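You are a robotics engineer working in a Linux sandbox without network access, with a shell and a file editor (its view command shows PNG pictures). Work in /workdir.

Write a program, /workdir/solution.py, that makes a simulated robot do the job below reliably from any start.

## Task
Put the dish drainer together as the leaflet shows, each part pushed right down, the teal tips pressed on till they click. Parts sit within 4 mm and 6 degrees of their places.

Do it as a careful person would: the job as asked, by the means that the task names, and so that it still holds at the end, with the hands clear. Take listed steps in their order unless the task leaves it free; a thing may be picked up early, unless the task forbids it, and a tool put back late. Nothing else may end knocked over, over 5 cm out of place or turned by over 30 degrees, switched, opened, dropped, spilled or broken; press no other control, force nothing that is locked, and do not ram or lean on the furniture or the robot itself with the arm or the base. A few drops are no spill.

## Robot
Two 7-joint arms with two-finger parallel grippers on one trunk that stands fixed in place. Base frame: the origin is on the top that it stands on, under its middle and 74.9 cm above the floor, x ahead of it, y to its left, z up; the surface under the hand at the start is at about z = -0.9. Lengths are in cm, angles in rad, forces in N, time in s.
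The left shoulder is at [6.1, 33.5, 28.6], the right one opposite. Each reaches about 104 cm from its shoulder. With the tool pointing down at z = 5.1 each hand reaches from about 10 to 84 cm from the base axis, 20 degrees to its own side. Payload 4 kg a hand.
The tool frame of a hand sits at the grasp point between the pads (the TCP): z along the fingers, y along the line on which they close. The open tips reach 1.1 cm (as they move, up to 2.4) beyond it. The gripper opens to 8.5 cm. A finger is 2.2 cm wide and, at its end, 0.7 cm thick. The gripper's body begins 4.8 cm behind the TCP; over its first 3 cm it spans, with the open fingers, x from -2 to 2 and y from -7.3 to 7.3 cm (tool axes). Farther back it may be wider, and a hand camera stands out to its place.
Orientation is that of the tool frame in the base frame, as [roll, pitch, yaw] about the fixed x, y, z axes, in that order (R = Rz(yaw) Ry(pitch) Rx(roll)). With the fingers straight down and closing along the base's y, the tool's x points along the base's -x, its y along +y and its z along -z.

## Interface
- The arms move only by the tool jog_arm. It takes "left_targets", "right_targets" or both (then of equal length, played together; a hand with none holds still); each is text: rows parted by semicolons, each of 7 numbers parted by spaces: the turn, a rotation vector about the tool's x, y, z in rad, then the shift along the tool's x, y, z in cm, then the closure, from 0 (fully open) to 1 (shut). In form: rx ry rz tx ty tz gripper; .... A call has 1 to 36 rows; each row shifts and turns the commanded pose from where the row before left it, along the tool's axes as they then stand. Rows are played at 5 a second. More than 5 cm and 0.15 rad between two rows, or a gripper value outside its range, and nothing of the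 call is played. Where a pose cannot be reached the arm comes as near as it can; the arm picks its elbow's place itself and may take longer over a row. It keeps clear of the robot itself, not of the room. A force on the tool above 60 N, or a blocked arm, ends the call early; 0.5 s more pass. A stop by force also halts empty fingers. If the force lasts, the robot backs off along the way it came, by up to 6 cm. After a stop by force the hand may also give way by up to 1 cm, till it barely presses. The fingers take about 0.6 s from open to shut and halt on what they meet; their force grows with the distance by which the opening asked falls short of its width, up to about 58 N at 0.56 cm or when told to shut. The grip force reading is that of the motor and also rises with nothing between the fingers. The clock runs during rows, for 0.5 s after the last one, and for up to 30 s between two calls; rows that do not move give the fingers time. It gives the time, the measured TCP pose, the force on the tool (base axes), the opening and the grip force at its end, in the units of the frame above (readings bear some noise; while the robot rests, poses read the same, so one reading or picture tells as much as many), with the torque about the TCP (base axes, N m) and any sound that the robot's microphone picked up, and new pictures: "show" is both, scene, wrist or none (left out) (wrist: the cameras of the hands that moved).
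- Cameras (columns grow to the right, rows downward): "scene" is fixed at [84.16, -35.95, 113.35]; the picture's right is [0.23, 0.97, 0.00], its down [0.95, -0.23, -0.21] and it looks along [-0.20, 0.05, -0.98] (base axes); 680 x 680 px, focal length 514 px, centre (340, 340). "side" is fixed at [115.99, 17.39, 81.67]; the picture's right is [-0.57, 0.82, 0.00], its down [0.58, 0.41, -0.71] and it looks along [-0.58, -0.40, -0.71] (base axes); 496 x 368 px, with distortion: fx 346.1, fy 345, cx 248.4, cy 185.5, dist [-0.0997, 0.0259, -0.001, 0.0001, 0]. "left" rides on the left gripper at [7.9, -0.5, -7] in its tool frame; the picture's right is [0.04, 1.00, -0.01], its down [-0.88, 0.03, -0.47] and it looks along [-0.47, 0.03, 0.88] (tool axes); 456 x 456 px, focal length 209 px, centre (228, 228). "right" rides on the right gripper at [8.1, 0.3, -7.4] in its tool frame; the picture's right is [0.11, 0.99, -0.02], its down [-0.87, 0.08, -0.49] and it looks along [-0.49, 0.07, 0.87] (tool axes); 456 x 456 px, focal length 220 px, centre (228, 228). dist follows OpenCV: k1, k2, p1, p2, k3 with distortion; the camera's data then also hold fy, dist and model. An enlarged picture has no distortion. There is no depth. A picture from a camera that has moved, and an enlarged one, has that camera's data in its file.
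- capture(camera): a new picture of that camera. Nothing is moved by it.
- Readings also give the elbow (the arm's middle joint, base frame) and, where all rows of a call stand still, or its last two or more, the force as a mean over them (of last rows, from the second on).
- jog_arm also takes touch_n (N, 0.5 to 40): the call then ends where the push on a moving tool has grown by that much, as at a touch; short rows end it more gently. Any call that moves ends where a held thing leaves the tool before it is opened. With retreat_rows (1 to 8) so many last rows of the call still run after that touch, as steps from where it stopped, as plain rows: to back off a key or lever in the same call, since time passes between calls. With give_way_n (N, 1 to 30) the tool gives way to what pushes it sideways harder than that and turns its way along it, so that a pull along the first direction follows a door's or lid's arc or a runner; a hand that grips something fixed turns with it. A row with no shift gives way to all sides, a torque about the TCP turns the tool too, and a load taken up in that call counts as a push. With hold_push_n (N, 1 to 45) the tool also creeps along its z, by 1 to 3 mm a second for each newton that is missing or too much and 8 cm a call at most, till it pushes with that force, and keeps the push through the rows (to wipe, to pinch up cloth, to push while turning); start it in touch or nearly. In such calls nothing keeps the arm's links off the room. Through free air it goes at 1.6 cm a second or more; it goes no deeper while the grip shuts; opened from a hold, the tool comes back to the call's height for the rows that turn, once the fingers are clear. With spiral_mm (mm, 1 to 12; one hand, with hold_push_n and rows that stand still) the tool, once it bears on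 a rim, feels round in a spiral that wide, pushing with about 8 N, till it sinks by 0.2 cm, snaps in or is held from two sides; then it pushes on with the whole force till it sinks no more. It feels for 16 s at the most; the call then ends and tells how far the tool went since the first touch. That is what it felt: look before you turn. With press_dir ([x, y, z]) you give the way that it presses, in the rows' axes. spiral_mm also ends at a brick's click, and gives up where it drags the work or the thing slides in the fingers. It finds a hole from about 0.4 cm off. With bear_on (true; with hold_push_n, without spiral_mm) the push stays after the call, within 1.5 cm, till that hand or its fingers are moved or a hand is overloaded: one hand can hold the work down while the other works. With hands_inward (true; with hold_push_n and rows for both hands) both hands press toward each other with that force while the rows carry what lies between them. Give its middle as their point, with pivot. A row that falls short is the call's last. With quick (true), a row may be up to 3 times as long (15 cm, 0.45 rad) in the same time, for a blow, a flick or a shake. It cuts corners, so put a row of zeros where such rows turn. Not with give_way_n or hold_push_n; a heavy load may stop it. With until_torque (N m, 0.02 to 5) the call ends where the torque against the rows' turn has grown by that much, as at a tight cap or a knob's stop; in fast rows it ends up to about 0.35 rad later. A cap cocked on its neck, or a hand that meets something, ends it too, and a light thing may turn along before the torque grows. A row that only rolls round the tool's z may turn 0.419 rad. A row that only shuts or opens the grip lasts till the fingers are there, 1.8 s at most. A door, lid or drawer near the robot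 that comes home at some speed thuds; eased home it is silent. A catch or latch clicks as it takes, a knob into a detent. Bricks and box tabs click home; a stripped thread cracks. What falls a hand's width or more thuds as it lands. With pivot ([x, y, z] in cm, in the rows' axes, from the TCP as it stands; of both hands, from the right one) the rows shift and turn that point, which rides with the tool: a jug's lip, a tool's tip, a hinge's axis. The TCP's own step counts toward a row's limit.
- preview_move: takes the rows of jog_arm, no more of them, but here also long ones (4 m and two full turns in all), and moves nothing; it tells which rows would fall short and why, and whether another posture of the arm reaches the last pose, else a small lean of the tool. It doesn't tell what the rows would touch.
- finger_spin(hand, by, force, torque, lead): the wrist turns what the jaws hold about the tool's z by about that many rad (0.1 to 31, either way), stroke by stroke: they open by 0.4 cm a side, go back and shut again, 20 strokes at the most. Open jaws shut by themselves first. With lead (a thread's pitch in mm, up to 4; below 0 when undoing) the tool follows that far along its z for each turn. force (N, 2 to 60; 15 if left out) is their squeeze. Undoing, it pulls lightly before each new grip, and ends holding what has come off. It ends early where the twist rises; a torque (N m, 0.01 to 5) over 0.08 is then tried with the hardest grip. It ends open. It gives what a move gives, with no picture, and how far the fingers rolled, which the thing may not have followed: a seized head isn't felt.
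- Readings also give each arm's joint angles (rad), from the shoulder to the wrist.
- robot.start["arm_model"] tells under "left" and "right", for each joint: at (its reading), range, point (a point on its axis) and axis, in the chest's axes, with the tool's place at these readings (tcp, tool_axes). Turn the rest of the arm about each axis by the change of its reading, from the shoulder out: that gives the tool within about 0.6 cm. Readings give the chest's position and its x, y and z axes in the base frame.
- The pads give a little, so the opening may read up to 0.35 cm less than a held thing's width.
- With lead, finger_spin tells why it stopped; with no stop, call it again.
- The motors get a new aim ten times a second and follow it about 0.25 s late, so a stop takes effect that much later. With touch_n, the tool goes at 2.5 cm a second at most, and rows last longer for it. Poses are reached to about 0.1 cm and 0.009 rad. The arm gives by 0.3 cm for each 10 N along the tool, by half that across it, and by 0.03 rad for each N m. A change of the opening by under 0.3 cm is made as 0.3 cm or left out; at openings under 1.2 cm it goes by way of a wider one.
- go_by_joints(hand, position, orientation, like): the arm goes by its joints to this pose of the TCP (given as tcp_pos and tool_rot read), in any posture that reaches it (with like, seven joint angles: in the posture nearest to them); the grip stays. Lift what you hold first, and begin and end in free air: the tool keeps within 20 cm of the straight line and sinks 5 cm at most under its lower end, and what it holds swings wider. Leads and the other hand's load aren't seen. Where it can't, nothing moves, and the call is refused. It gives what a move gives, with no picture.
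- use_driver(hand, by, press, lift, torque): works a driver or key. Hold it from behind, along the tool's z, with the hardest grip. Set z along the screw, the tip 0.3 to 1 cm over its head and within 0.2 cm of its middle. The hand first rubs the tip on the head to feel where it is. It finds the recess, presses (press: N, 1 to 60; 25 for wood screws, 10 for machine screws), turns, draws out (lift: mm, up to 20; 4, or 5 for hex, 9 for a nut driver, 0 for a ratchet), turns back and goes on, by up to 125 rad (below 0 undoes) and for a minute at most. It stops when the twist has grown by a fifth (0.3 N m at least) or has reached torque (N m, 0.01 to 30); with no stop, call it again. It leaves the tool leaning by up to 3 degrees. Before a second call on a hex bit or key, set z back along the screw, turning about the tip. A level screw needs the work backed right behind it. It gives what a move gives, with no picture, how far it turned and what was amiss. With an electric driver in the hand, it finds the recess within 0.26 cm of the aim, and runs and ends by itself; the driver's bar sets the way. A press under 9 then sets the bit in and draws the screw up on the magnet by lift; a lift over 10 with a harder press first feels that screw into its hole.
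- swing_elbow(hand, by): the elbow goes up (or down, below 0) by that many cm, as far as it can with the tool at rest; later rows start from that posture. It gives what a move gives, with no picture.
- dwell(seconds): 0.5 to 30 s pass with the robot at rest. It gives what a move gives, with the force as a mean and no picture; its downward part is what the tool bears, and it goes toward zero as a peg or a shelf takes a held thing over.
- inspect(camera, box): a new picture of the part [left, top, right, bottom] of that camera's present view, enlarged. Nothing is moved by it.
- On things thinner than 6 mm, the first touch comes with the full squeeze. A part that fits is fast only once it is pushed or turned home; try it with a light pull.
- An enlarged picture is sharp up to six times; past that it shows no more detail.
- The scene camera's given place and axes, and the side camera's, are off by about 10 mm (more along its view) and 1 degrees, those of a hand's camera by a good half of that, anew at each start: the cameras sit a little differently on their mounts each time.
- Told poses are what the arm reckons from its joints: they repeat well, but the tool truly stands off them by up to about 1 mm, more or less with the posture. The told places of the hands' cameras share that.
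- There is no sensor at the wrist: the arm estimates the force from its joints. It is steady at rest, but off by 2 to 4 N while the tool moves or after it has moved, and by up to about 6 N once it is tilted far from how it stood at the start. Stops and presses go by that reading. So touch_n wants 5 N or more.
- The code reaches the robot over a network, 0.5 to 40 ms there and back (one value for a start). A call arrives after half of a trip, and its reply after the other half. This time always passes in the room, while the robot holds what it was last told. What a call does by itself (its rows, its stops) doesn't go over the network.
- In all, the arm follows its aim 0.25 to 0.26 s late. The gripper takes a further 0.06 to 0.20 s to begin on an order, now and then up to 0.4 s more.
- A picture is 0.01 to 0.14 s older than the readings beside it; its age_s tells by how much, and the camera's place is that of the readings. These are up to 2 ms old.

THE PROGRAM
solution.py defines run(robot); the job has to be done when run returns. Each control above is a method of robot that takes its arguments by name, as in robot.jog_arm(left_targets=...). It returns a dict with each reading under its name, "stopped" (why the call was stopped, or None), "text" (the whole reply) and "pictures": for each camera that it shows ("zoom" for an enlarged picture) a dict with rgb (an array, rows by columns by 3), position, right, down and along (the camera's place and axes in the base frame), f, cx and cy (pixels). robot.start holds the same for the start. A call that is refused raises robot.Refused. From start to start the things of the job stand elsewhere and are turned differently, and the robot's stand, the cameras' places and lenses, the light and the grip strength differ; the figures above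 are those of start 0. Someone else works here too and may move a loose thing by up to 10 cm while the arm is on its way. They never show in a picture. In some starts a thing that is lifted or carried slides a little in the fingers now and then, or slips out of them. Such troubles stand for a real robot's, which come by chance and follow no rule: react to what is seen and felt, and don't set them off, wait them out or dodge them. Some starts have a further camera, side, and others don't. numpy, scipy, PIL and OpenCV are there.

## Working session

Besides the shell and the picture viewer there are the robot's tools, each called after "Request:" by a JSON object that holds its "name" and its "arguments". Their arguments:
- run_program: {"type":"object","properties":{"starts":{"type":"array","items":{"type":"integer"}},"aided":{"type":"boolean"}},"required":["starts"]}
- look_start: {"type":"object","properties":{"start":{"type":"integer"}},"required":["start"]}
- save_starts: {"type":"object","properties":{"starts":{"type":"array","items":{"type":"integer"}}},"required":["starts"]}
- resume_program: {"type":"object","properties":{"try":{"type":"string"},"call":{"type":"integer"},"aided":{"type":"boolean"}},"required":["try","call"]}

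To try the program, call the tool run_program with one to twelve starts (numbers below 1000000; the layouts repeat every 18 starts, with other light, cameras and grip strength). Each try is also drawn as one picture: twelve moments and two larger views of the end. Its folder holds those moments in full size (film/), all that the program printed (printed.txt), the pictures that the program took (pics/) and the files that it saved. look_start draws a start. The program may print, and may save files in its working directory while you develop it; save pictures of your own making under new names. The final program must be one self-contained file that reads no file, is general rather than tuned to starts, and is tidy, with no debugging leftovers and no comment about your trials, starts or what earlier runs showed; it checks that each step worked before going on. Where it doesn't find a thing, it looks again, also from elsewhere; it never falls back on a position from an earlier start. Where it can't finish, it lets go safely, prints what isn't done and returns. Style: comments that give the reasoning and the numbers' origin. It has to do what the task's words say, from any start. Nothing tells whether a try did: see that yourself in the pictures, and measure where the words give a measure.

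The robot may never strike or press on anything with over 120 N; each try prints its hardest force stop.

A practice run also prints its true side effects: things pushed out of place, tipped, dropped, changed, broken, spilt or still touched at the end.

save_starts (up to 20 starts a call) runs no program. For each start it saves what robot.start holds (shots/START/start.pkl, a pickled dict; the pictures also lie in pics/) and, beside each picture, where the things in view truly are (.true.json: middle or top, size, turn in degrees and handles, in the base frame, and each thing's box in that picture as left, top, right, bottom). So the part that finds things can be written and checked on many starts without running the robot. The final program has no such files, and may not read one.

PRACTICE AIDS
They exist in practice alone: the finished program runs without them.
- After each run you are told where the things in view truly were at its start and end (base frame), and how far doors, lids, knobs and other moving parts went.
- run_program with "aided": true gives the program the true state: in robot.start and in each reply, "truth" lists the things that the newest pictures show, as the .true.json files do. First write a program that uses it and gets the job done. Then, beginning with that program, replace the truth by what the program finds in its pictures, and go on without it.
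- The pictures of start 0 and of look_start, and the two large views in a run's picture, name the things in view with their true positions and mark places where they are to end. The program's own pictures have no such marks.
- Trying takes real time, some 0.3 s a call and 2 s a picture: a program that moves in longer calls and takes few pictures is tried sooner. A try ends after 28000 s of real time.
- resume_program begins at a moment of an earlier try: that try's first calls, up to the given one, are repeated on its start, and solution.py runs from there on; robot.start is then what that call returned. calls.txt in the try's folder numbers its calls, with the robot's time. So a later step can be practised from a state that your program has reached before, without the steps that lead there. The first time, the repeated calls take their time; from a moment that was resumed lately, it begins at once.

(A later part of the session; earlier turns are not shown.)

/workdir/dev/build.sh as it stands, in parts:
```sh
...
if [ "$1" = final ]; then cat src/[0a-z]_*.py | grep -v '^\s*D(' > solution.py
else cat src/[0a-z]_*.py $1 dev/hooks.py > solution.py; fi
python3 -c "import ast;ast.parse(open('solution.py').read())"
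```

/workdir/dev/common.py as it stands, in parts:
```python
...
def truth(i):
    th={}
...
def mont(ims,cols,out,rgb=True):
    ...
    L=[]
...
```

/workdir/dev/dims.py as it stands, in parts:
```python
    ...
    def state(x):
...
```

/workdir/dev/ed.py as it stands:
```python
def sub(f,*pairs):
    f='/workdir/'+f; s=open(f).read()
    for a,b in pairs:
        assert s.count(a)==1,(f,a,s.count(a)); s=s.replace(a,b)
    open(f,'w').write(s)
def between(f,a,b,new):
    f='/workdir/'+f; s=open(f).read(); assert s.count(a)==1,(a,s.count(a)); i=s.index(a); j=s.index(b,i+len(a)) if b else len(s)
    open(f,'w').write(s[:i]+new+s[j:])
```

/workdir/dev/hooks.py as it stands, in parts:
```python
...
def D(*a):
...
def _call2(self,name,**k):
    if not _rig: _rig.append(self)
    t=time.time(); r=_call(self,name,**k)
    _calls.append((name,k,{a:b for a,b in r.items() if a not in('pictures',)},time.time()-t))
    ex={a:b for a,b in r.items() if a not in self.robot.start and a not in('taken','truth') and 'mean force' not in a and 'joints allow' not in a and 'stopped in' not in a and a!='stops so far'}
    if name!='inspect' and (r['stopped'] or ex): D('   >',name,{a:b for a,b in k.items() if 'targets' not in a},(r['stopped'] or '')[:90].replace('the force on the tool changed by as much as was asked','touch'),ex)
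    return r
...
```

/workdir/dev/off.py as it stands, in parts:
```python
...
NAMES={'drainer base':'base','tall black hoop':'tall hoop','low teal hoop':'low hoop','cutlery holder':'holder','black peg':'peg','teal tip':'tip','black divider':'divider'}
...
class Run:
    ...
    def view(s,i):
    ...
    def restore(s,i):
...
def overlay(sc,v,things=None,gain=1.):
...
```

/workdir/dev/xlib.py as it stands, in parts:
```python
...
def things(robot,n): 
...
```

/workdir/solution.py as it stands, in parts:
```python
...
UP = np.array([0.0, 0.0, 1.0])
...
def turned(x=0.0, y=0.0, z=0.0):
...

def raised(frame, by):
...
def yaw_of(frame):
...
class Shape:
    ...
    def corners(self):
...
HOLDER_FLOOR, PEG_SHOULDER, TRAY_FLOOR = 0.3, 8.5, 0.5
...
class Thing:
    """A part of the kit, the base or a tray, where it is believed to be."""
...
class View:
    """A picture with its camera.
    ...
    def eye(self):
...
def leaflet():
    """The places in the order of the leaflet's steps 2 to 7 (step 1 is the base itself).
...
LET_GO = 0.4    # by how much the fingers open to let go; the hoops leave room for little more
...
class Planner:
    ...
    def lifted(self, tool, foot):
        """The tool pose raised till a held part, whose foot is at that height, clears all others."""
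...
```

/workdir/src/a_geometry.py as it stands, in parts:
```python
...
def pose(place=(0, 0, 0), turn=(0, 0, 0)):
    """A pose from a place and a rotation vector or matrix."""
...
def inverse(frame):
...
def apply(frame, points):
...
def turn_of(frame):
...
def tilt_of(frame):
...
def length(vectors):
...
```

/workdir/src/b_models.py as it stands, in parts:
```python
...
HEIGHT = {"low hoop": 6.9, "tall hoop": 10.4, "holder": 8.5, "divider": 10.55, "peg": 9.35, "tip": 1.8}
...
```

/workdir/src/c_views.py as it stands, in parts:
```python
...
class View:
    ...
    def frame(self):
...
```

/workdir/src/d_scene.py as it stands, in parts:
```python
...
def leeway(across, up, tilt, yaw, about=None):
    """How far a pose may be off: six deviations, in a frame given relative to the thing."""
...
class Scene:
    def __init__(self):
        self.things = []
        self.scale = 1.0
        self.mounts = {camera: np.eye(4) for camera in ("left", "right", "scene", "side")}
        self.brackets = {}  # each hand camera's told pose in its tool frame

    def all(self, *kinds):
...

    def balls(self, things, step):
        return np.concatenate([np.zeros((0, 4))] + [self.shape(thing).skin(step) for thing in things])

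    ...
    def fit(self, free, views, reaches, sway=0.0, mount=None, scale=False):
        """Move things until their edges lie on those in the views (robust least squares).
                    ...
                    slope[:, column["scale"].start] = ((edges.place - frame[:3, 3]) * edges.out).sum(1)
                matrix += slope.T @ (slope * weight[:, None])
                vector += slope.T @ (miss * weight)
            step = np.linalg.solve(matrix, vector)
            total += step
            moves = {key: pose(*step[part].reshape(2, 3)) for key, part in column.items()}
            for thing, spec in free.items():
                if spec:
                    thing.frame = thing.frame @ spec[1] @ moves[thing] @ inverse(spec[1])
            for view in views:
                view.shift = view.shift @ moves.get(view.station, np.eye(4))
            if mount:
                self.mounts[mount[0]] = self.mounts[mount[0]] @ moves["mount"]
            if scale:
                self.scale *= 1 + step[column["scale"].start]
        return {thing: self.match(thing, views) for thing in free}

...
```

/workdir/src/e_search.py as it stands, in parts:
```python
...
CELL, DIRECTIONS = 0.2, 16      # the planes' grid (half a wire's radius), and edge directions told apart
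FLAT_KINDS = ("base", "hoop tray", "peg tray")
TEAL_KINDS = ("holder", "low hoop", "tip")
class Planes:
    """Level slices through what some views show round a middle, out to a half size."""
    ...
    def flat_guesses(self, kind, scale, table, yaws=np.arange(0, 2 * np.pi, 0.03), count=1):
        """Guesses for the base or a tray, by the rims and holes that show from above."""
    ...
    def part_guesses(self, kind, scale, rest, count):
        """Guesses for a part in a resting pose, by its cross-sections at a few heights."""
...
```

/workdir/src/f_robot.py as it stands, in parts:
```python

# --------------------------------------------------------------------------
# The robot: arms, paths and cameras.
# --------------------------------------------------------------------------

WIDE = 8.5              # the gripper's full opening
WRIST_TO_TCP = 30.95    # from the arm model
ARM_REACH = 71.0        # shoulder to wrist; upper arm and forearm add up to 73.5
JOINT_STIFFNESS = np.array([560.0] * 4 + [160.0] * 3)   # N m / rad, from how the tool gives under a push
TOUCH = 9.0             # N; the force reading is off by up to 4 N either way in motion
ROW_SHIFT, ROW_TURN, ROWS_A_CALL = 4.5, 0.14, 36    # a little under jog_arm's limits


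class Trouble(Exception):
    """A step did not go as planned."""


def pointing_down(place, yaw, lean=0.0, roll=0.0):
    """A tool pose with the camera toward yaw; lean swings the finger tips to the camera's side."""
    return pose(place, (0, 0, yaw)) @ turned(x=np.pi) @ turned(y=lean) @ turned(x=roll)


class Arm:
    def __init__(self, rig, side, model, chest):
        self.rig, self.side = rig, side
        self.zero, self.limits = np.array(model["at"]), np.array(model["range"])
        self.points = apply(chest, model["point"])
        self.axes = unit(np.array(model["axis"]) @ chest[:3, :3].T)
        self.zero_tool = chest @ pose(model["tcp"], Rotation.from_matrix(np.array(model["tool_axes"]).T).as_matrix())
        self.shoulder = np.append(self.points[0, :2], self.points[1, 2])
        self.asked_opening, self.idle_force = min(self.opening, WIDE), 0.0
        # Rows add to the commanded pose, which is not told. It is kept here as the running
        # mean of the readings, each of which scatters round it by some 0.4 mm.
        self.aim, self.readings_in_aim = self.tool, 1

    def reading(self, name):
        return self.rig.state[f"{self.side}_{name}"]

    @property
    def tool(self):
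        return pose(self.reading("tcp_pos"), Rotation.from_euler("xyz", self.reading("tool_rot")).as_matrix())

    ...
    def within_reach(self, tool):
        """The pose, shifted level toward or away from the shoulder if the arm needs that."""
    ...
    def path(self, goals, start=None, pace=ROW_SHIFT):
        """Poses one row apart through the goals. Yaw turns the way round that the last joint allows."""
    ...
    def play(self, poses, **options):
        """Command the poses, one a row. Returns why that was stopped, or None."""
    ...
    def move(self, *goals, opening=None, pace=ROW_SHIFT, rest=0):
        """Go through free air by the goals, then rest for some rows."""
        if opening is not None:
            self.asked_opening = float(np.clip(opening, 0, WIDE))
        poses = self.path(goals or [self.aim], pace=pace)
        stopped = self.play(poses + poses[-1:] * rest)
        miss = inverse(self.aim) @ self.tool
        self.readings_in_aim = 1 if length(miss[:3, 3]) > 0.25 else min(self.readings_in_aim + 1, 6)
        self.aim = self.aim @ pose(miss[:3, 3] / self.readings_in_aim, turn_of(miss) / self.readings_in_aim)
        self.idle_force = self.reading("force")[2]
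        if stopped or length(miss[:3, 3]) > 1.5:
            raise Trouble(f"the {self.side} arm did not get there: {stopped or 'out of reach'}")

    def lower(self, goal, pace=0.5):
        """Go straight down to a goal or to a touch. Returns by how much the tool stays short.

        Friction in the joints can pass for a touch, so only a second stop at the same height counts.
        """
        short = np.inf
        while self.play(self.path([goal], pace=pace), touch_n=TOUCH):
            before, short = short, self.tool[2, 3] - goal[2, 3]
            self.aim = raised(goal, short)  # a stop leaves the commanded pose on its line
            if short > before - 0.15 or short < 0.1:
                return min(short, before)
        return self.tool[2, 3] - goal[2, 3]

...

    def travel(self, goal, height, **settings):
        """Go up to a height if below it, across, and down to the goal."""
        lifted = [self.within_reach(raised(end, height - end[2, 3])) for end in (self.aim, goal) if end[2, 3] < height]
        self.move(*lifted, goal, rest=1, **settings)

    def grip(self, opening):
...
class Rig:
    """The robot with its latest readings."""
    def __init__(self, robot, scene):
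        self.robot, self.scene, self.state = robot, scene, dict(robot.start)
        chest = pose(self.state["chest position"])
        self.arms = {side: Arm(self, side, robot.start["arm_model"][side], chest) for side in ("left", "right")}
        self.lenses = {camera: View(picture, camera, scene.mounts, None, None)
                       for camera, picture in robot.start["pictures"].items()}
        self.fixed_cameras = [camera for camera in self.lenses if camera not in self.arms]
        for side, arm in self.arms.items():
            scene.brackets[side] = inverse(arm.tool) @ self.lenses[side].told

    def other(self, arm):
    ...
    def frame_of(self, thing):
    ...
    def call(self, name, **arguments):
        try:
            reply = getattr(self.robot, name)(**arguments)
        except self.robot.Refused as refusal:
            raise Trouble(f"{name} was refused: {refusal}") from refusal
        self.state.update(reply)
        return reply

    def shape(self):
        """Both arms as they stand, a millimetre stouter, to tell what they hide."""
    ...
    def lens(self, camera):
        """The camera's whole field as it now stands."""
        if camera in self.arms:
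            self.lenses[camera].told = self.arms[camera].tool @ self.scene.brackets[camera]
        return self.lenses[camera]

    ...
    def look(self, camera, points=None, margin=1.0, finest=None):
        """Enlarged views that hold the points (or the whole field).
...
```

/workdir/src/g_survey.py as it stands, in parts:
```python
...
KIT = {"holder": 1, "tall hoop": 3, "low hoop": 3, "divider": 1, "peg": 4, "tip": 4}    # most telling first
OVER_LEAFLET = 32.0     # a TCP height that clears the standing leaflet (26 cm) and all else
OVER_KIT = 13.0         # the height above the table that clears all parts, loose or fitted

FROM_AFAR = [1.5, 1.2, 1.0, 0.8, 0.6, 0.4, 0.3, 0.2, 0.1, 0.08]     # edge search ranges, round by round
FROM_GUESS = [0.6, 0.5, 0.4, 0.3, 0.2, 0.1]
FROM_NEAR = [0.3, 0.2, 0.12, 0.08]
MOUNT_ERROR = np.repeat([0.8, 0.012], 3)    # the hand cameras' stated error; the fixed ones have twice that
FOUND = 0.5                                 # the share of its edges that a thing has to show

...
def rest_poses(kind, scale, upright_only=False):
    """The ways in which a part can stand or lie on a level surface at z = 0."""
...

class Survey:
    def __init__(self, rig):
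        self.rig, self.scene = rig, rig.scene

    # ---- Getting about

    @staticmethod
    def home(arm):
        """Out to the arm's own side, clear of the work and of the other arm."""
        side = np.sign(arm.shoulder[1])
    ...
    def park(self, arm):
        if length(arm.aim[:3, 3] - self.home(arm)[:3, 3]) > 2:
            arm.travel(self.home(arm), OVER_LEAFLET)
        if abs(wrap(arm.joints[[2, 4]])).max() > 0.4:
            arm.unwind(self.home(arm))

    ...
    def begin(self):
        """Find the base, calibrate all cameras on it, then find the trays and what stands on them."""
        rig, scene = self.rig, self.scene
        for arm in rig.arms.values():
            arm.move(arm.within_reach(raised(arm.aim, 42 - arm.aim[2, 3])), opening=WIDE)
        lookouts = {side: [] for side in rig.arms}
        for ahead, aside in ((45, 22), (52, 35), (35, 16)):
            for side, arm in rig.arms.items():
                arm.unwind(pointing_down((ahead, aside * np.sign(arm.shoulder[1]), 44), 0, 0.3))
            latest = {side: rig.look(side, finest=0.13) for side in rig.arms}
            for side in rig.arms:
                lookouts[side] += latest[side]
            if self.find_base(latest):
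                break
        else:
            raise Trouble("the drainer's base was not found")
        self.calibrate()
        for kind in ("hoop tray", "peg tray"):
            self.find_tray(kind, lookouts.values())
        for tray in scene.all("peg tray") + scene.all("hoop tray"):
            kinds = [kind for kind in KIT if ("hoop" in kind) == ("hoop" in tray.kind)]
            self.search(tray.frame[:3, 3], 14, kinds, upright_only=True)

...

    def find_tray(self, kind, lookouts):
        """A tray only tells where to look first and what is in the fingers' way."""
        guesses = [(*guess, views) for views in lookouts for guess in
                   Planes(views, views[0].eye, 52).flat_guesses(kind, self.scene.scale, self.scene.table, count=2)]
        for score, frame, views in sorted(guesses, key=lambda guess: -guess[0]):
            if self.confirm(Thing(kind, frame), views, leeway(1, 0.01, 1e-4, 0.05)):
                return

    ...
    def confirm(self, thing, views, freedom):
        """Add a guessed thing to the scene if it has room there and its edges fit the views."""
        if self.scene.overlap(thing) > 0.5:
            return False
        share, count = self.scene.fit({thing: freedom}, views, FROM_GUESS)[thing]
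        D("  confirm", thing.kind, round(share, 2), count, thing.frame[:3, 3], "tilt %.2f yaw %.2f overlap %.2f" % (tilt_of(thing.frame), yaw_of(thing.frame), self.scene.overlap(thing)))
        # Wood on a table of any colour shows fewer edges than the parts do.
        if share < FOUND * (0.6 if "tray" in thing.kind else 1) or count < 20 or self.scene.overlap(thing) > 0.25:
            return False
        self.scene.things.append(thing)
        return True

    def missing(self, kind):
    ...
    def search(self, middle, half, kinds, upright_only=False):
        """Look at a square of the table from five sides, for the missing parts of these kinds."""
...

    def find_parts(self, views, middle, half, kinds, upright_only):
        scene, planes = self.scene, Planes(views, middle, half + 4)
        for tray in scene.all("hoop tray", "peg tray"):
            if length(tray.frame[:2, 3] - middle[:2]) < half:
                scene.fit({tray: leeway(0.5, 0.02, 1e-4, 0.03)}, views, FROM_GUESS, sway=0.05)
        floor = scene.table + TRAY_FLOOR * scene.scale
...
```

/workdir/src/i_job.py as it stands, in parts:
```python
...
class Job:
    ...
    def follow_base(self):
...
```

View /tmp/m.png

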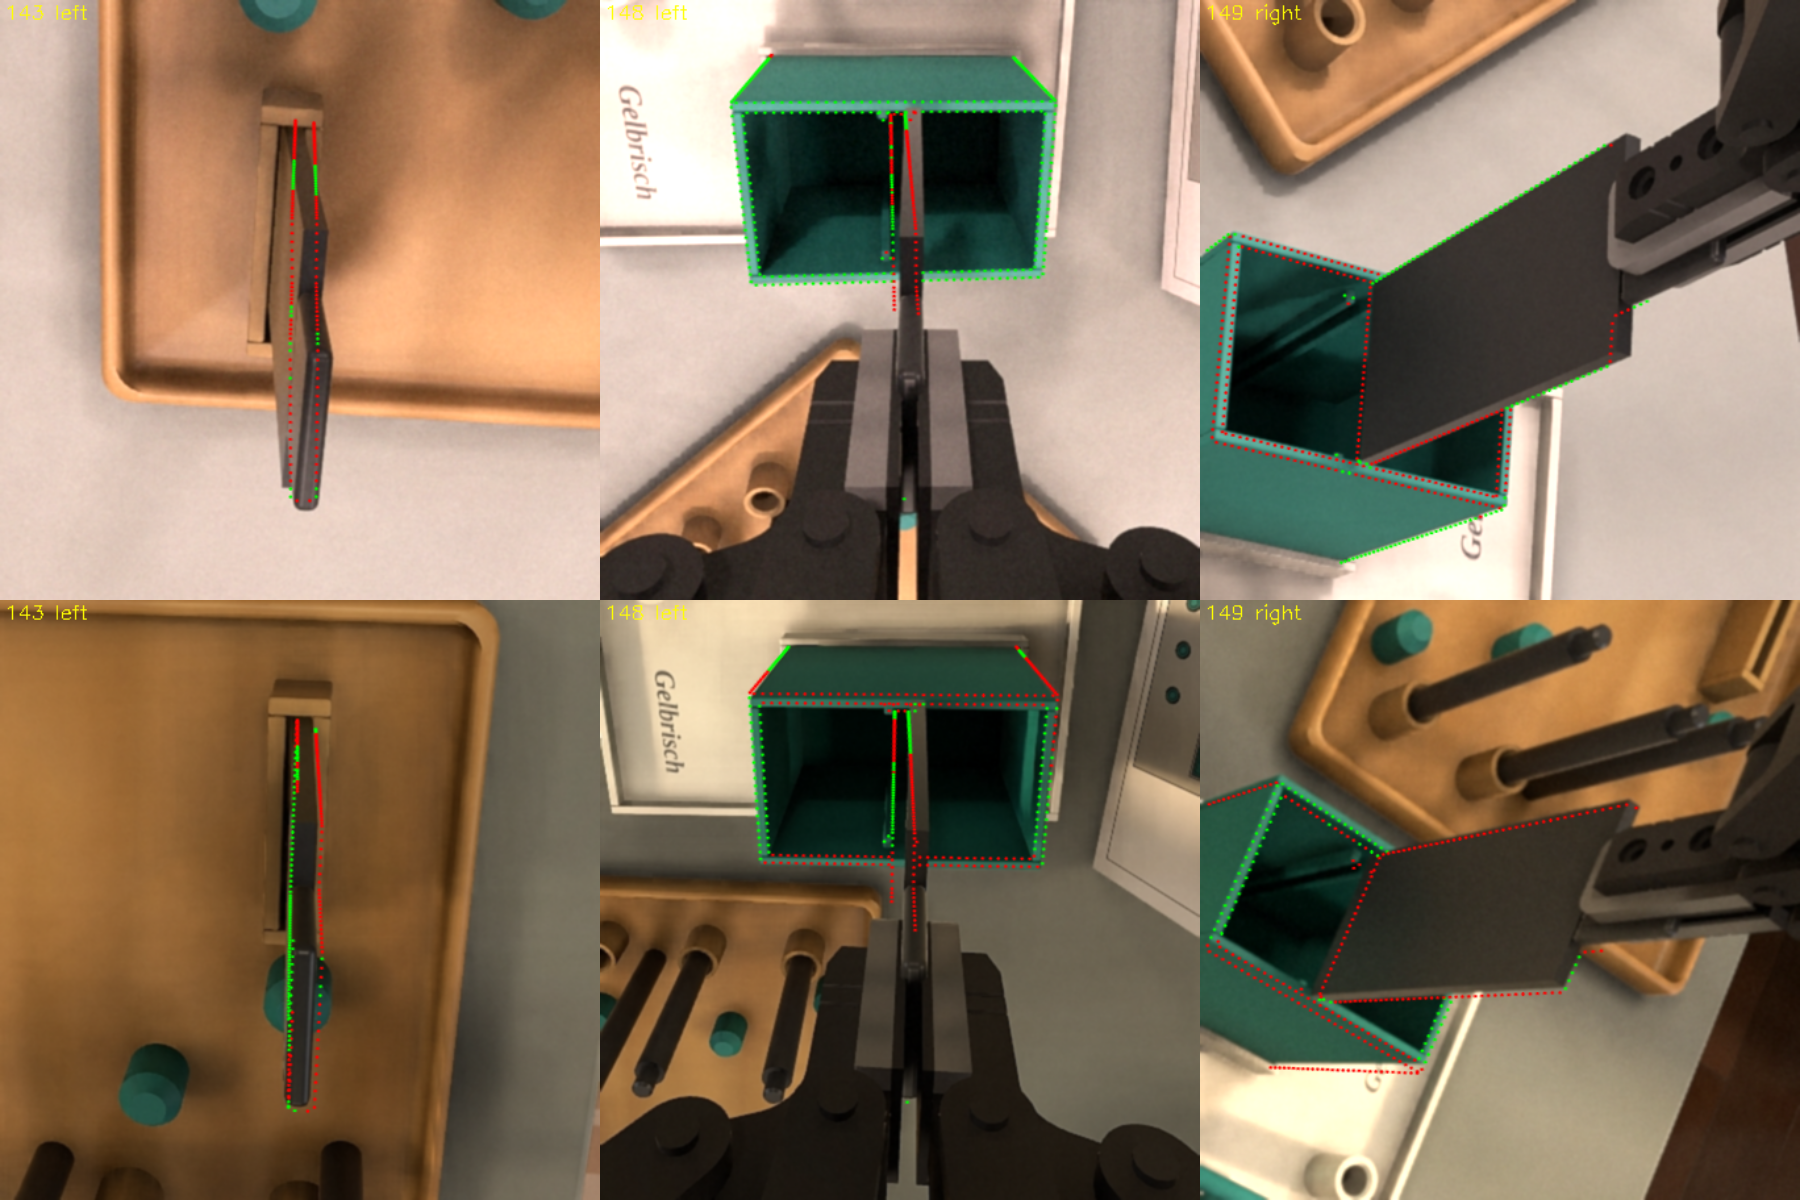

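```bash
cd /workdir/dev && cat > a.py <<'EOF'
from off import *
ims=[]
for n in (1,10):
    r=Run(f'010_start{n}'); sc=r.scene
    idx=[i for i,m in enumerate(r.meta) if any(k=='divider' and h for k,f,h,p in m['things'])]
    r.restore(idx[0]); V=[r.view(i) for i in idx[:2]]
    part=sc.all('divider')[0]; host=sc.all('holder')[0]; f0=part.frame
    in_hand = np.array([0.3, 0.03, 0.3, 0.01, 0.06, 0.005]), inverse(part.frame) @ pose((0,0,1.5))
    free = {host: leeway(0.2, 0.05, 0.01, 0.02), sc.base: leeway(0.3, 0.05, 1e-4, 0.01), part: in_hand}
    res=sc.fit(free,V,FROM_GUESS+FROM_NEAR[2:],sway=.1)
    print([res[t] for t in free],(part.frame-f0)[:3,3],turn_of(part.frame@inverse(f0)),V[1].shift[:3,3])
    ims+=[overlay(sc,v,[part,host],1.4) for v in V]
mont(ims,2,'/tmp/m.png')
EOF
python3 a.py
```

```text
[(0.9712092130518234, 521), (0.8615384615384616, 260), (0.9962121212121212, 264)] [-0.15   0.03  -0.326] [-0.002 -0.023 -0.002] [-0.024  0.047  0.009]
[(0.9371069182389937, 477), (0.8955696202531646, 316), (0.9959183673469387, 245)] [ 0.045  0.04  -0.225] [-0.003  0.001 -0.004] [-0.01   0.137 -0.091]
```

View /tmp/m.png

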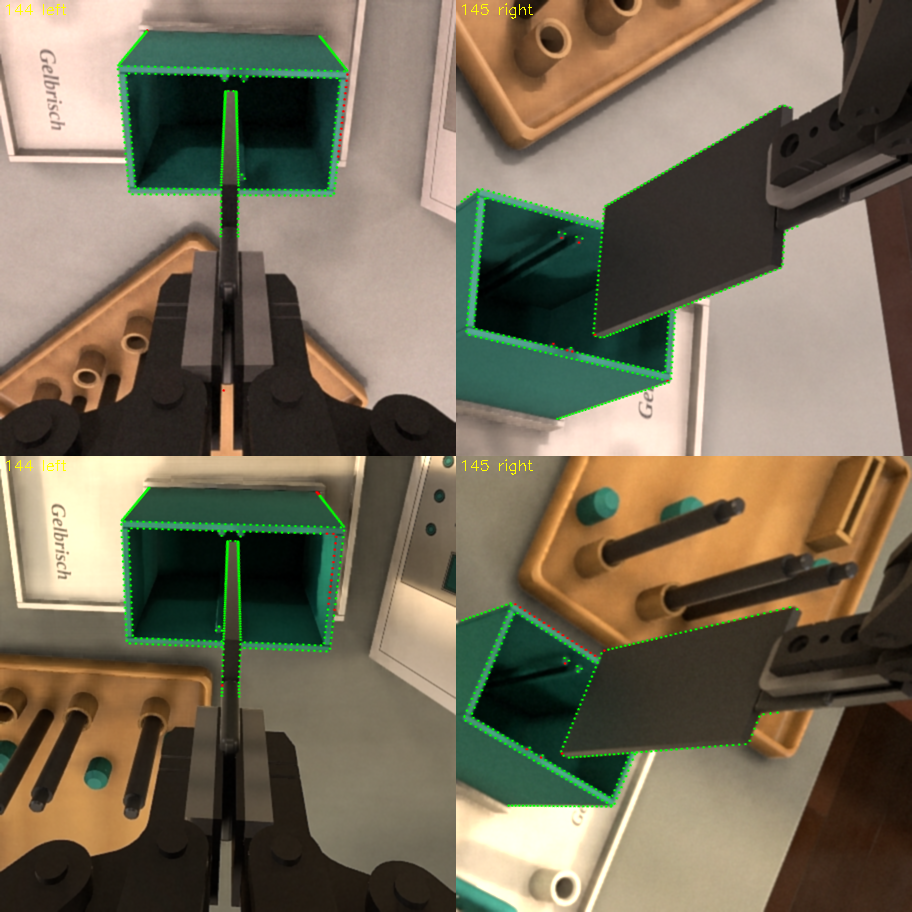

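```bash
cd /workdir/dev && cat > a.py <<'EOF'
from off import *
ims=[]
for n in (1,10):
    r=Run(f'010_start{n}'); sc=r.scene
    idx=[i for i,m in enumerate(r.meta) if any(h for k,f,h,p in m['things'])]
    r.restore(idx[0]-1); print('scale',sc.scale,r.T[0]['size'])
    for t in r.T:
        if t['name'] in NAMES and 'hoop' not in t['name']:
            k=NAMES[t['name']]; b=min(sc.all(k),key=lambda x:length(x.frame[:2,3]-t['centre'][:2]))
            mid=apply(b.frame,[0,0,HEIGHT.get(k,0)*sc.scale/2])
            print(k,t['size'],t['foot_top_z'],'est foot %.2f top %.2f'%(b.frame[2,3],b.frame[2,3]+HEIGHT.get(k,0)*sc.scale),(mid[:2]-t['centre'][:2]).round(2),'tilt %.3f'%tilt_of(b.frame))
    idx=[i for i,m in enumerate(r.meta) if any(k=='tip' and h for k,f,h,p in m['things'])]
    r.restore(idx[2]); V=[r.view(i) for i in idx[2:4]]
    part=[t for t in sc.all('tip') if t.hand][0]; host=min(sc.all('peg'),key=lambda t:length(t.frame[:2,3]-V[0].tools[part.hand][:2,3]))
    in_hand = np.array([0.3, 0.03, 0.3, 0.01, 0.06, 0.005]), inverse(part.frame) @ pose((0,0,1.5))
    free = {host: leeway(0.2, 0.05, 0.01, 0.02), sc.base: leeway(0.3, 0.05, 1e-4, 0.01), part: in_hand}
    res=sc.fit(free,V,FROM_GUESS+FROM_NEAR[2:],sway=.1)
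    if n==1: ims+=[overlay(sc,v,[part,host],1.4) for v in V]
mont(ims,2,'/tmp/m.png')
EOF
python3 a.py
```

```text
scale 0.9997428600655173 [30.0, 20.0, 3.2]
base [30.0, 20.0, 3.2] [-0.9, 2.3] est foot -0.87 top -0.87 [-0.04  0.06] tilt 0.000
peg [1.2, 1.2, 9.4] [-0.4, 9.0] est foot -0.52 top 8.83 [-0.09 -0.12] tilt 0.003
peg [1.2, 1.2, 9.4] [-0.4, 9.0] est foot -0.53 top 8.82 [-0.11 -0.15] tilt 0.004
peg [1.2, 1.2, 9.4] [-0.4, 9.0] est foot -0.51 top 8.83 [-0.12 -0.18] tilt 0.006
peg [1.2, 1.2, 9.4] [-0.4, 9.0] est foot -0.49 top 8.85 [-0.18 -0.12] tilt 0.005
holder [5.6, 9.0, 8.5] [-0.4, 8.1] est foot -0.58 top 7.92 [-0.17 -0.14] tilt 0.004
divider [4.9, 0.4, 10.6] [-0.4, 10.2] est foot -0.62 top 9.93 [-0.23 -0.28] tilt 0.029
tip [1.7, 1.7, 1.8] [-0.4, 1.4] est foot -0.61 top 1.19 [-0.1  -0.18] tilt 0.008
tip [1.7, 1.7, 1.8] [-0.4, 1.4] est foot -0.60 top 1.20 [-0.08 -0.13] tilt 0.003
tip [1.7, 1.7, 1.8] [-0.4, 1.4] est foot -0.61 top 1.19 [-0.17 -0.11] tilt 0.006
scale 1.0340656986250687 [31.1, 20.7, 3.3]
base [31.1, 20.7, 3.3] [-0.4, 2.9] est foot -0.39 top -0.39 [0.01 0.05] tilt 0.000
peg [1.2, 1.2, 9.7] [0.1, 9.8] est foot 0.01 top 9.68 [ 0.02 -0.12] tilt 0.001
peg [1.2, 1.2, 9.7] [0.1, 9.8] est foot 0.06 top 9.73 [ 0.03 -0.11] tilt 0.002
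peg [1.2, 1.2, 9.7] [0.1, 9.8] est foot 0.02 top 9.68 [-0.01 -0.  ] tilt 0.009
peg [1.2, 1.2, 9.7] [0.1, 9.8] est foot -0.01 top 9.66 [0.01 0.03] tilt 0.014
holder [5.8, 9.3, 8.8] [0.1, 8.9] est foot -0.01 top 8.78 [ 0.06 -0.06] tilt 0.003
divider [5.1, 0.4, 11.0] [0.1, 11.1] est foot 0.05 top 10.96 [ 0.08 -0.07] tilt 0.045
tip [1.8, 1.8, 1.9] [0.1, 1.9] est foot -0.03 top 1.83 [ 0.04 -0.05] tilt 0.003
tip [1.8, 1.8, 1.9] [0.1, 1.9] est foot -0.03 top 1.83 [ 0.09 -0.04] tilt 0.002
tip [1.8, 1.8, 1.9] [0.1, 1.9] est foot -0.01 top 1.85 [ 0.04 -0.07] tilt 0.007
```

View /tmp/m.png

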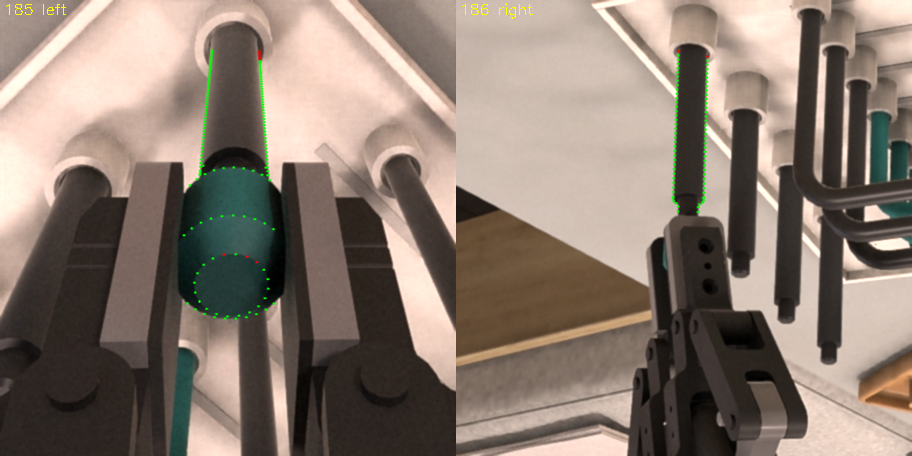

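```bash
cd /workdir/dev && python3 - <<'EOF'
from ed import *
# ---- scene
sub('src/d_scene.py',
('for camera in ("left", "right", "scene", "side")}','for camera in ("left", "right")}'),
("""    def balls(self, things, step):""",'''    def put(self, thing, frame, staying=()):
        """Give a thing a new pose; the base takes its fitted parts along."""
        for part in self.things:
            if part.place and thing in self.all("base") and part not in staying:
                part.frame = frame @ inverse(thing.frame) @ part.frame
        thing.frame = frame

    def balls(self, things, step):'''),
("thing.frame = thing.frame @ spec[1] @ moves[thing] @ inverse(spec[1])","self.put(thing, thing.frame @ spec[1] @ moves[thing] @ inverse(spec[1]), free)"))
# ---- robot
sub('src/f_robot.py',
("""JOINT_STIFFNESS = np.array([560.0] * 4 + [160.0] * 3)   # N m / rad, from how the tool gives under a push
""","""JOINT_STIFFNESS = np.array([860.0] * 4 + [370.0] * 3)   # N m / rad, from how the tool gives under a push
AXIAL_GIVE = 0.03       # cm / N along the tool, as stated for the robot
"""),
("""        self.asked_opening, self.idle_force = min(self.opening, WIDE), 0.0
""","""        self.asked_opening, self.push = min(self.opening, WIDE), 0.0
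"""),
("""        self.idle_force = self.reading("force")[2]
""",""),
("""        self.fixed_cameras = [camera for camera in self.lenses if camera not in self.arms]
""",""),
("""        self.lenses = {camera: View(picture, camera, scene.mounts, None, None)
                       for camera, picture in robot.start["pictures"].items()}
""","""        self.lenses = {side: View(robot.start["pictures"][side], side, scene.mounts, None, None) for side in self.arms}
        self.clicks = 0     # how many the microphone has picked up
"""),
("""        self.state.update(reply)
""","""        self.state.update(reply)
        self.clicks += any(sound in str(reply.get("heard")) for sound in ("snap", "click"))
"""),
("""        if camera in self.arms:
            self.lenses[camera].told = self.arms[camera].tool @ self.scene.brackets[camera]
""","""        self.lenses[camera].told = self.arms[camera].tool @ self.scene.brackets[camera]
"""))
between('src/f_robot.py','    def lower(self','    def travel(self','''    def lower(self, goal, way=UP, pace=0.5):
        """Come down a line to a goal or to a touch. Returns by how much the tool stays short.

        Friction in the joints can pass for a touch, so only a second stop at the same spot counts.
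        """
        short = np.inf
        while self.play(self.path([goal], pace=pace), touch_n=TOUCH):
            before, short = short, (self.tool - goal)[:3, 3] @ way
            self.aim = pose(short * way) @ goal     # a stop leaves the commanded pose on its line
            if short > before - 0.15 or short < 0.1:
                return min(short, before)
        return (self.tool - goal)[:3, 3] @ way

    def bear(self, force):
        """Push straight down with a force for about a second; 0 eases off.

        The joints give like springs, so a plain push would also shove the work sideways by a
        third of the force. The aim is shifted and turned by just what they will give.
        """
        tool, slope = self.slope(self.joints)
        shift, turn = (slope @ (slope[2] / JOINT_STIFFNESS)).reshape(2, 3)
        shift = (100 * shift + AXIAL_GIVE * tool[2, 2] * tool[:3, 2]) * [1, 1, 0]
        # The push closes about half of its gap in each row, and the rows keep step with it.
        changes = (self.push - force) * np.array([0.4, 0.7, 0.9, 1, 1, 1, 1])
        poses = [pose(self.aim[:3, 3] + by * shift, (turned(*by * turn) @ self.aim)[:3, :3]) for by in changes]
        stopped = self.play(poses, hold_push_n=max(force, 1), press_dir=(-self.aim[2, :3]).tolist())
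        self.push = 0 if stopped else force
        self.aim, self.readings_in_aim = raised(self.aim, self.tool[2, 3] - self.aim[2, 3]), 0

''')
# ---- survey
sub('src/g_survey.py',
("""FROM_AFAR = [1.5, 1.2, 1.0, 0.8, 0.6, 0.4, 0.3, 0.2, 0.1, 0.08]     # edge search ranges, round by round
FROM_GUESS = [0.6, 0.5, 0.4, 0.3, 0.2, 0.1]
""","""FROM_GUESS = [0.6, 0.5, 0.4, 0.3, 0.2, 0.1]     # edge search ranges, round by round
"""),
("# the hand cameras' stated error; the fixed ones have twice that","# the hand cameras' stated error"),
("arm.travel(self.home(arm), OVER_LEAFLET)","arm.travel(self.home(arm), OVER_LEAFLET + 6)     # with room for a held part"),
("calibrate all cameras on it","calibrate both cameras on it"))
between('src/g_survey.py','    def find_tray(self','    def find_tray(self'[:0] or '        guesses = [(*guess, views) for views in lookouts','''    def follow_base(self, views):
        """Fit the base to these views, seeking it round its last place if it has been moved."""
        scene, base, last = self.scene, self.scene.base, self.scene.base.frame
        free = {base: leeway(0.5, 0.02, 1e-4, 0.03)}
        share, _ = scene.fit(free, views, FROM_GUESS, sway=0.1)[base]
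        if share > SURE:
            return True
        D("  BASE LOST", share)
        fits = [(share, base.frame)]
        yaws = yaw_of(last) + np.arange(-0.9, 0.9, 0.03)
        for _, guess in Planes(views[:1], last[:3, 3], 32).flat_guesses("base", scene.scale, scene.table, yaws, 3):
            scene.put(base, guess)
            for view in views:
                view.shift = np.eye(4)
            fits.append((scene.fit(free, views, FROM_GUESS, sway=0.1)[base][0], base.frame))
        share, frame = max(fits, key=lambda fit: fit[0])
        D("  base refound", share, (frame - last)[:3, 3], yaw_of(frame) - yaw_of(last))
        scene.put(base, frame if share > FOUND else last)
        return share > FOUND

    def find_tray(self, kind, lookouts):
        """A tray only tells where to look first and what is in the fingers' way."""
''')
sub('src/g_survey.py',
("FOUND = 0.5                                 # the share of its edges that a thing has to show",
 "FOUND, SURE = 0.5, 0.72     # the shares of its edges that a thing has to show: at least, and to leave no doubt"))
between('src/g_survey.py','    def find_parts(self',None,'''    def review(self, things, views):
        """Fit loose things to new views. Returns those that ought to show there and do not."""
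        gone = []
        for thing in things:
            before = thing.frame
            share, count = self.scene.fit({thing: settling(thing)}, views, FROM_GUESS)[thing]
            if share < SURE * showing(thing) or count < 40:
                thing.frame = before
            if share < FOUND * showing(thing) and count >= 40:
                D("  gone?", thing.kind, round(share, 2), count, before[:3, 3])
                gone.append(thing)
        return gone

    def find_parts(self, views, middle, half, kinds, upright_only):
        scene, planes = self.scene, Planes(views, middle, half + 4)
        near = [thing for thing in scene.things if thing.kind != "base" and not thing.place and not thing.hand
                and length(thing.frame[:2, 3] - middle[:2]) < 1.4 * half]
        for thing in self.review(near, views):
            scene.things.remove(thing)
        for kind in TRAYS:
            if not scene.all(kind):
                self.find_tray(kind, [views])
        floor = scene.table + TRAY_FLOOR * scene.scale
        for kind in filter(self.missing, kinds):
            guesses = [guess for rest in rest_poses(kind, scene.scale, upright_only)
                       for guess in planes.part_guesses(kind, scene.scale, raised(rest, floor), 40)]
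            for score, frame in sorted(guesses, key=lambda guess: -guess[0]):
                if self.missing(kind) and score > 0.15:
                    D(" guess", kind, round(score, 2))
                    thing = Thing(kind, frame)
                    self.confirm(thing, views, settling(thing) if upright_only else leeway(0.5, 0.5, 0.1, 0.2))
''')
sub('src/g_survey.py',
('''class Survey:
''','''def settling(thing):
    """The leeway of a thing on a surface of known height."""
    return leeway(0.5, 0.003, 1e-4, 0.05) if thing.kind in TRAYS else leeway(0.5, 0.003, 0.04, 0.2)


def showing(thing):
    """Wood on a table of any colour shows fewer of its edges than the parts do."""
    return 0.6 if thing.kind in TRAYS else 1.0


class Survey:
'''),
("""        # Wood on a table of any colour shows fewer edges than the parts do.
        if share < FOUND * (0.6 if "tray" in thing.kind else 1) or""","""        if share < FOUND * showing(thing) or"""),
("""        for kind in ("hoop tray", "peg tray"):
""","""        for kind in TRAYS:
"""))
sub('src/e_search.py',('FLAT_KINDS = ("base", "hoop tray", "peg tray")','TRAYS = ("hoop tray", "peg tray")\nFLAT_KINDS = ("base", *TRAYS)'))
open('/workdir/src/i_job.py','w').write('''

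# --------------------------------------------------------------------------
# The job.
# --------------------------------------------------------------------------

PUSHES = (13, 21, 30, 41)   # N, stage by stage; push fits take up to 36 N
FIRM = 21                   # every part is pushed at least this hard
HOVER = 0.7                 # the gap at which a held part is lined up with its place
ATTEMPTS = 4


class Job:
    def __init__(self, robot):
        self.scene = Scene()
        self.rig = Rig(robot, self.scene)
        self.survey, self.planner = Survey(self.rig), Planner(self.rig)
        self.places, self.worker = leaflet(), None
        self.held = None        # the plan by which a part is being held
        self.doubt = None       # a spot where things are not as they were believed to be

    def assemble(self):
        self.survey.begin()
        for place in self.places:
            for _ in range(ATTEMPTS):
                try:
                    self.fit_part(place)
                    break
                except Trouble as trouble:
                    print(trouble)
                    D("TROUBLE", trouble)
                    self.recover()
            else:
                raise Trouble(f"a {place.kind} could not be fitted")
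        for arm in self.rig.arms.values():
            self.survey.park(arm)

    def recover(self):
        scene, arm = self.scene, self.worker
        if self.held and abs(arm.opening - self.held.grasp.width) > 0.2:
            D("  DROPPED at", arm.tool[:3, 3], arm.opening)
            self.doubt = arm.tool[:3, 3]
            scene.things.remove(self.held.part)
            self.held = None
        arm.move(arm.within_reach(raised(arm.aim, max(0, scene.table + 26 - arm.aim[2, 3]))), pace=2)
        if self.doubt is not None:
            spot, self.doubt, self.worker = self.doubt, None, None
            self.survey.search(spot, 16, KIT)
            D("  missing", {kind: self.survey.missing(kind) for kind in KIT if self.survey.missing(kind)}, [(t.kind, t.frame[:3, 3], round(tilt_of(t.frame), 2)) for t in self.loose() if tilt_of(t.frame) > 0.2])
            self.worker = arm
            self.survey.park(self.rig.other(arm))

    def loose(self, *kinds):
        return [part for part in self.scene.all(*kinds or KIT) if not part.place and not part.hand]

    def points(self, *things):
        return np.concatenate([self.scene.shape(t, self.rig.frame_of(t)).corners() for t in things])

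    def fit_part(self, place):
        if not self.held:
            self.fetch(place)
        plan = self.held
        self.bring(plan, place)
        self.insert(plan, place)
        self.let_go(plan)
        self.check(plan, place)

    def fetch(self, place):
        scene = self.scene
        plan = self.planner.plan(self.loose(place.kind), place.frame(scene))
        if not plan:
            raise Trouble(f"no {place.kind} can be taken")
        arm, part, watcher = plan.arm, plan.part, self.rig.other(plan.arm)
        D("=== PLAN", self.places.index(place), part.kind, arm.side, "cost %.1f" % plan.cost, "at", part.frame[:3, 3], "lean %.2f" % np.arccos(-plan.pick[2, 2].clip(-1, 1)), "open %.1f" % plan.opening)
        if arm is not self.worker:
            self.survey.park(watcher)
            self.survey.park(arm)
            self.worker = arm
        above = raised(place.frame(scene), place.depth * scene.scale + HOVER)
        tools = [self.planner.lifted(part.frame @ plan.pick, part.frame[2, 3]), above @ plan.put]
        lookout = self.planner.lookout(watcher, part, above, tools)
        if lookout is not watcher.aim:
            watcher.travel(lookout, OVER_LEAFLET, opening=WIDE)
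        self.take(plan)

    def take(self, plan):
        scene, arm, part = self.scene, plan.arm, plan.part
        clear = scene.table + OVER_KIT * scene.scale + 3

        def poses():
            tool = stood_up(part.frame) @ plan.pick
            return tool, tool @ pose((0, 0, (clear - tool[2, 3]) / tool[2, 2]))

        arm.travel(poses()[1], clear if arm.aim[2, 3] < OVER_LEAFLET - 3 else OVER_LEAFLET, opening=WIDE)
        self.doubt, before = part.frame[:3, 3], part.frame
        around = [thing for thing in self.loose() if length((thing.frame - before)[:2, 3]) < 14 and thing is not part]
        views = self.rig.look(arm.side, self.points(part), 2)
        share, count = scene.fit({part: settling(part)}, views, FROM_GUESS)[part]
        D("pre-grasp", round(share, 2), count, (part.frame - before)[:3, 3], turn_of(part.frame @ inverse(before)))
        if share < SURE or length((part.frame - before)[:3, 3]) > 0.6:
            raise Trouble(f"the {part.kind} is no longer where it was")
        if around and self.survey.review(around, self.rig.look(arm.side, self.points(*around), 2)):
            raise Trouble(f"something near the {part.kind} has been moved")
        tool, start = poses()
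        arm.move(start, opening=plan.opening, rest=2)
        if arm.lower(tool, -tool[:3, 2]) > 0.25:
            raise Trouble(f"the hand met something on its way down to the {part.kind}")
        arm.grip(0)
        D("gripped", arm.opening, "of %.2f" % plan.grasp.width, arm.reading("force"), (inverse(tool) @ arm.tool)[:3, 3])
        if abs(arm.opening - plan.grasp.width) > 0.2:
            arm.grip(plan.opening)
            arm.move(start, pace=1.5)
            raise Trouble(f"the fingers missed the {part.kind}")
        part.frame, part.hand = inverse(plan.pick), arm.side
        self.held, self.doubt = plan, None
        arm.move(raised(tool, 2.5), pace=0.8)
        arm.move(self.planner.lifted(tool, before[2, 3]), pace=2.5)

    def bring(self, plan, place):
        scene, arm, part = self.scene, plan.arm, plan.part
        for _ in range(3):
            home = place.frame(scene)
            arm.move(self.planner.lifted(home @ plan.put, home[2, 3]), pace=3.5, rest=1)
            self.watch_base(arm)
            if length((place.frame(scene) - home)[:3, 3]) < 1:
                break
        self.sight(plan, place)
        self.line_up(plan, place)

    def watch_base(self, arm):
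        base = self.points(self.scene.base)
        if not self.survey.follow_base(self.rig.look(self.rig.other(arm).side, base, 6) + self.rig.look(arm.side, base, 2)):
            raise Trouble("the base is no longer where it was")

    def line_up(self, plan, place):
        height = place.depth * self.scene.scale + HOVER
        for _ in range(3):
            plan.arm.move(raised(self.home_tool(plan.part, place), height), pace=2, rest=1)
            self.sight(plan, place)
            miss = inverse(place.frame(self.scene)) @ self.rig.frame_of(plan.part)
            if length(miss[:2, 3]) < 0.2:
                break

    def home_tool(self, part, place):
        return place.frame(self.scene, self.rig.frame_of(part)) @ inverse(part.frame)

    def sight(self, plan, place):
        scene, arm, part, host = self.scene, plan.arm, plan.part, place.host(self.scene)
        points = np.r_[self.points(part), [raised(place.frame(scene), place.depth - 2)[:3, 3]]]
        views = [view for camera in (arm.side, self.rig.other(arm).side) for view in self.rig.look(camera, points, 3)]
        part.frame = inverse(plan.pick)
        roll = 0.03 if "hoop" in part.kind else 0.01
        in_hand = np.array([0.2, 0.03, 0.2, roll, 0.06, 0.005]), inverse(part.frame) @ pose(plan.grasp.contact)
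        free = {host: leeway(0.2, 0.05, 0.01, 0.02), scene.base: leeway(0.3, 0.05, 1e-4, 0.01), part: in_hand}
        before = {thing: thing.frame for thing in free}
        result = scene.fit(free, views, FROM_GUESS + FROM_NEAR[2:], sway=0.1)
        D("  sight", *["%s %.2f/%d %s %s;" % (t.kind, *result[t], (t.frame - before[t])[:3, 3].round(2), turn_of(t.frame @ inverse(before[t]))) for t in free])
        if result[part][0] < FOUND:
            raise Trouble(f"the {part.kind} is not seen in the hand")

    def insert(self, plan, place):
        arm, part, depth = plan.arm, plan.part, place.depth * self.scene.scale
        clicks = self.rig.clicks
        for dx, dy in [(0, 0), (0, 0), (0.15, 0), (-0.15, 0), (0, 0.12), (0, -0.12)]:
            home = self.home_tool(part, place) @ pose((dx, dy, 0))
            arm.move(raised(home, depth + HOVER))
            short = arm.lower(home, pace=0.3)
            D("  touch %.2f" % short, (arm.tool - home)[:3, 3], arm.reading("force"))
            if short < depth - 0.25 or part.kind == "tip":
                for force in PUSHES:
                    for _ in range(12):
                        arm.bear(force)
                        before, short = short, arm.tool[2, 3] - home[2, 3]
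                        D("  push", force, (arm.tool - home)[:3, 3], turn_of(arm.tool @ inverse(home)), arm.reading("force"), arm.opening)
                        if short > before - 0.15 or short < 0.2:
                            break
                    done = self.rig.clicks > clicks if part.kind == "tip" else short < 0.2
                    if done and force >= FIRM:
                        break
                arm.bear(0)
                D("  eased", (arm.tool - home)[:3, 3], arm.reading("force"))
                if done or short < depth - 0.5:
                    return
            D("  RETRY")
            arm.move(raised(arm.aim, 1), pace=0.5)
            self.line_up(plan, place)
        raise Trouble(f"the {part.kind} does not go in")

    def let_go(self, plan):
        arm, part = plan.arm, plan.part
        part.frame, part.hand, self.held = self.rig.frame_of(part), None, None
        arm.grip(plan.grasp.width + LET_GO)
        D("  released", (arm.tool - arm.aim)[:3, 3], arm.opening, arm.reading("force"))
        arm.move(arm.aim @ pose((0, 0, -3)), pace=1)
        arm.move(raised(arm.aim, self.scene.table + OVER_KIT + 5 - arm.aim[2, 3]))
        arm.grip(WIDE)

    def check(self, plan, place):
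        scene, part = self.scene, plan.part
        self.watch_base(plan.arm)
        views = [view for arm in (plan.arm, self.rig.other(plan.arm)) for view in self.rig.look(arm.side, self.points(part), 3)]
        part.frame = place.frame(scene)
        free = {place.host(scene): leeway(0.1, 0.05, 0.01, 0.02), scene.base: leeway(0.3, 0.05, 1e-4, 0.01), part: leeway(0.1, 0.5, 0.03, 0.03)}
        share, count = scene.fit(free, views, FROM_GUESS + FROM_NEAR[2:], sway=0.1)[part]
        off = inverse(place.frame(scene)) @ part.frame
        D("  CHECK %.2f" % share, count, off[:3, 3], turn_of(off), "tilt %.3f" % tilt_of(part.frame), "base", scene.base.frame[:3, 3])
        if share < FOUND or length(off[:3, 3]) > 0.35:
            self.doubt = part.frame[:3, 3]
            raise Trouble(f"the {part.kind} does not sit in its place")
        part.place, place.part = place, part


def stood_up(frame):
    """A standing part's pose without the slight lean that its stand allows."""
    if tilt_of(frame) > 0.15:
        return frame
    return pose(apply(frame, UP) - UP, (0, 0, yaw_of(frame)))


def run(robot):
    try:
        Job(robot).assemble()
    except Trouble as trouble:
        print(trouble)
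''')
sub('dev/hooks.py',("and a!='stops so far'}","and a!='stops so far'}"),)
EOF
cd /workdir && dev/build.sh && python3 -c "
import solution" ; rm -rf dev.txt __pycache__
```

```text
(no output)
```

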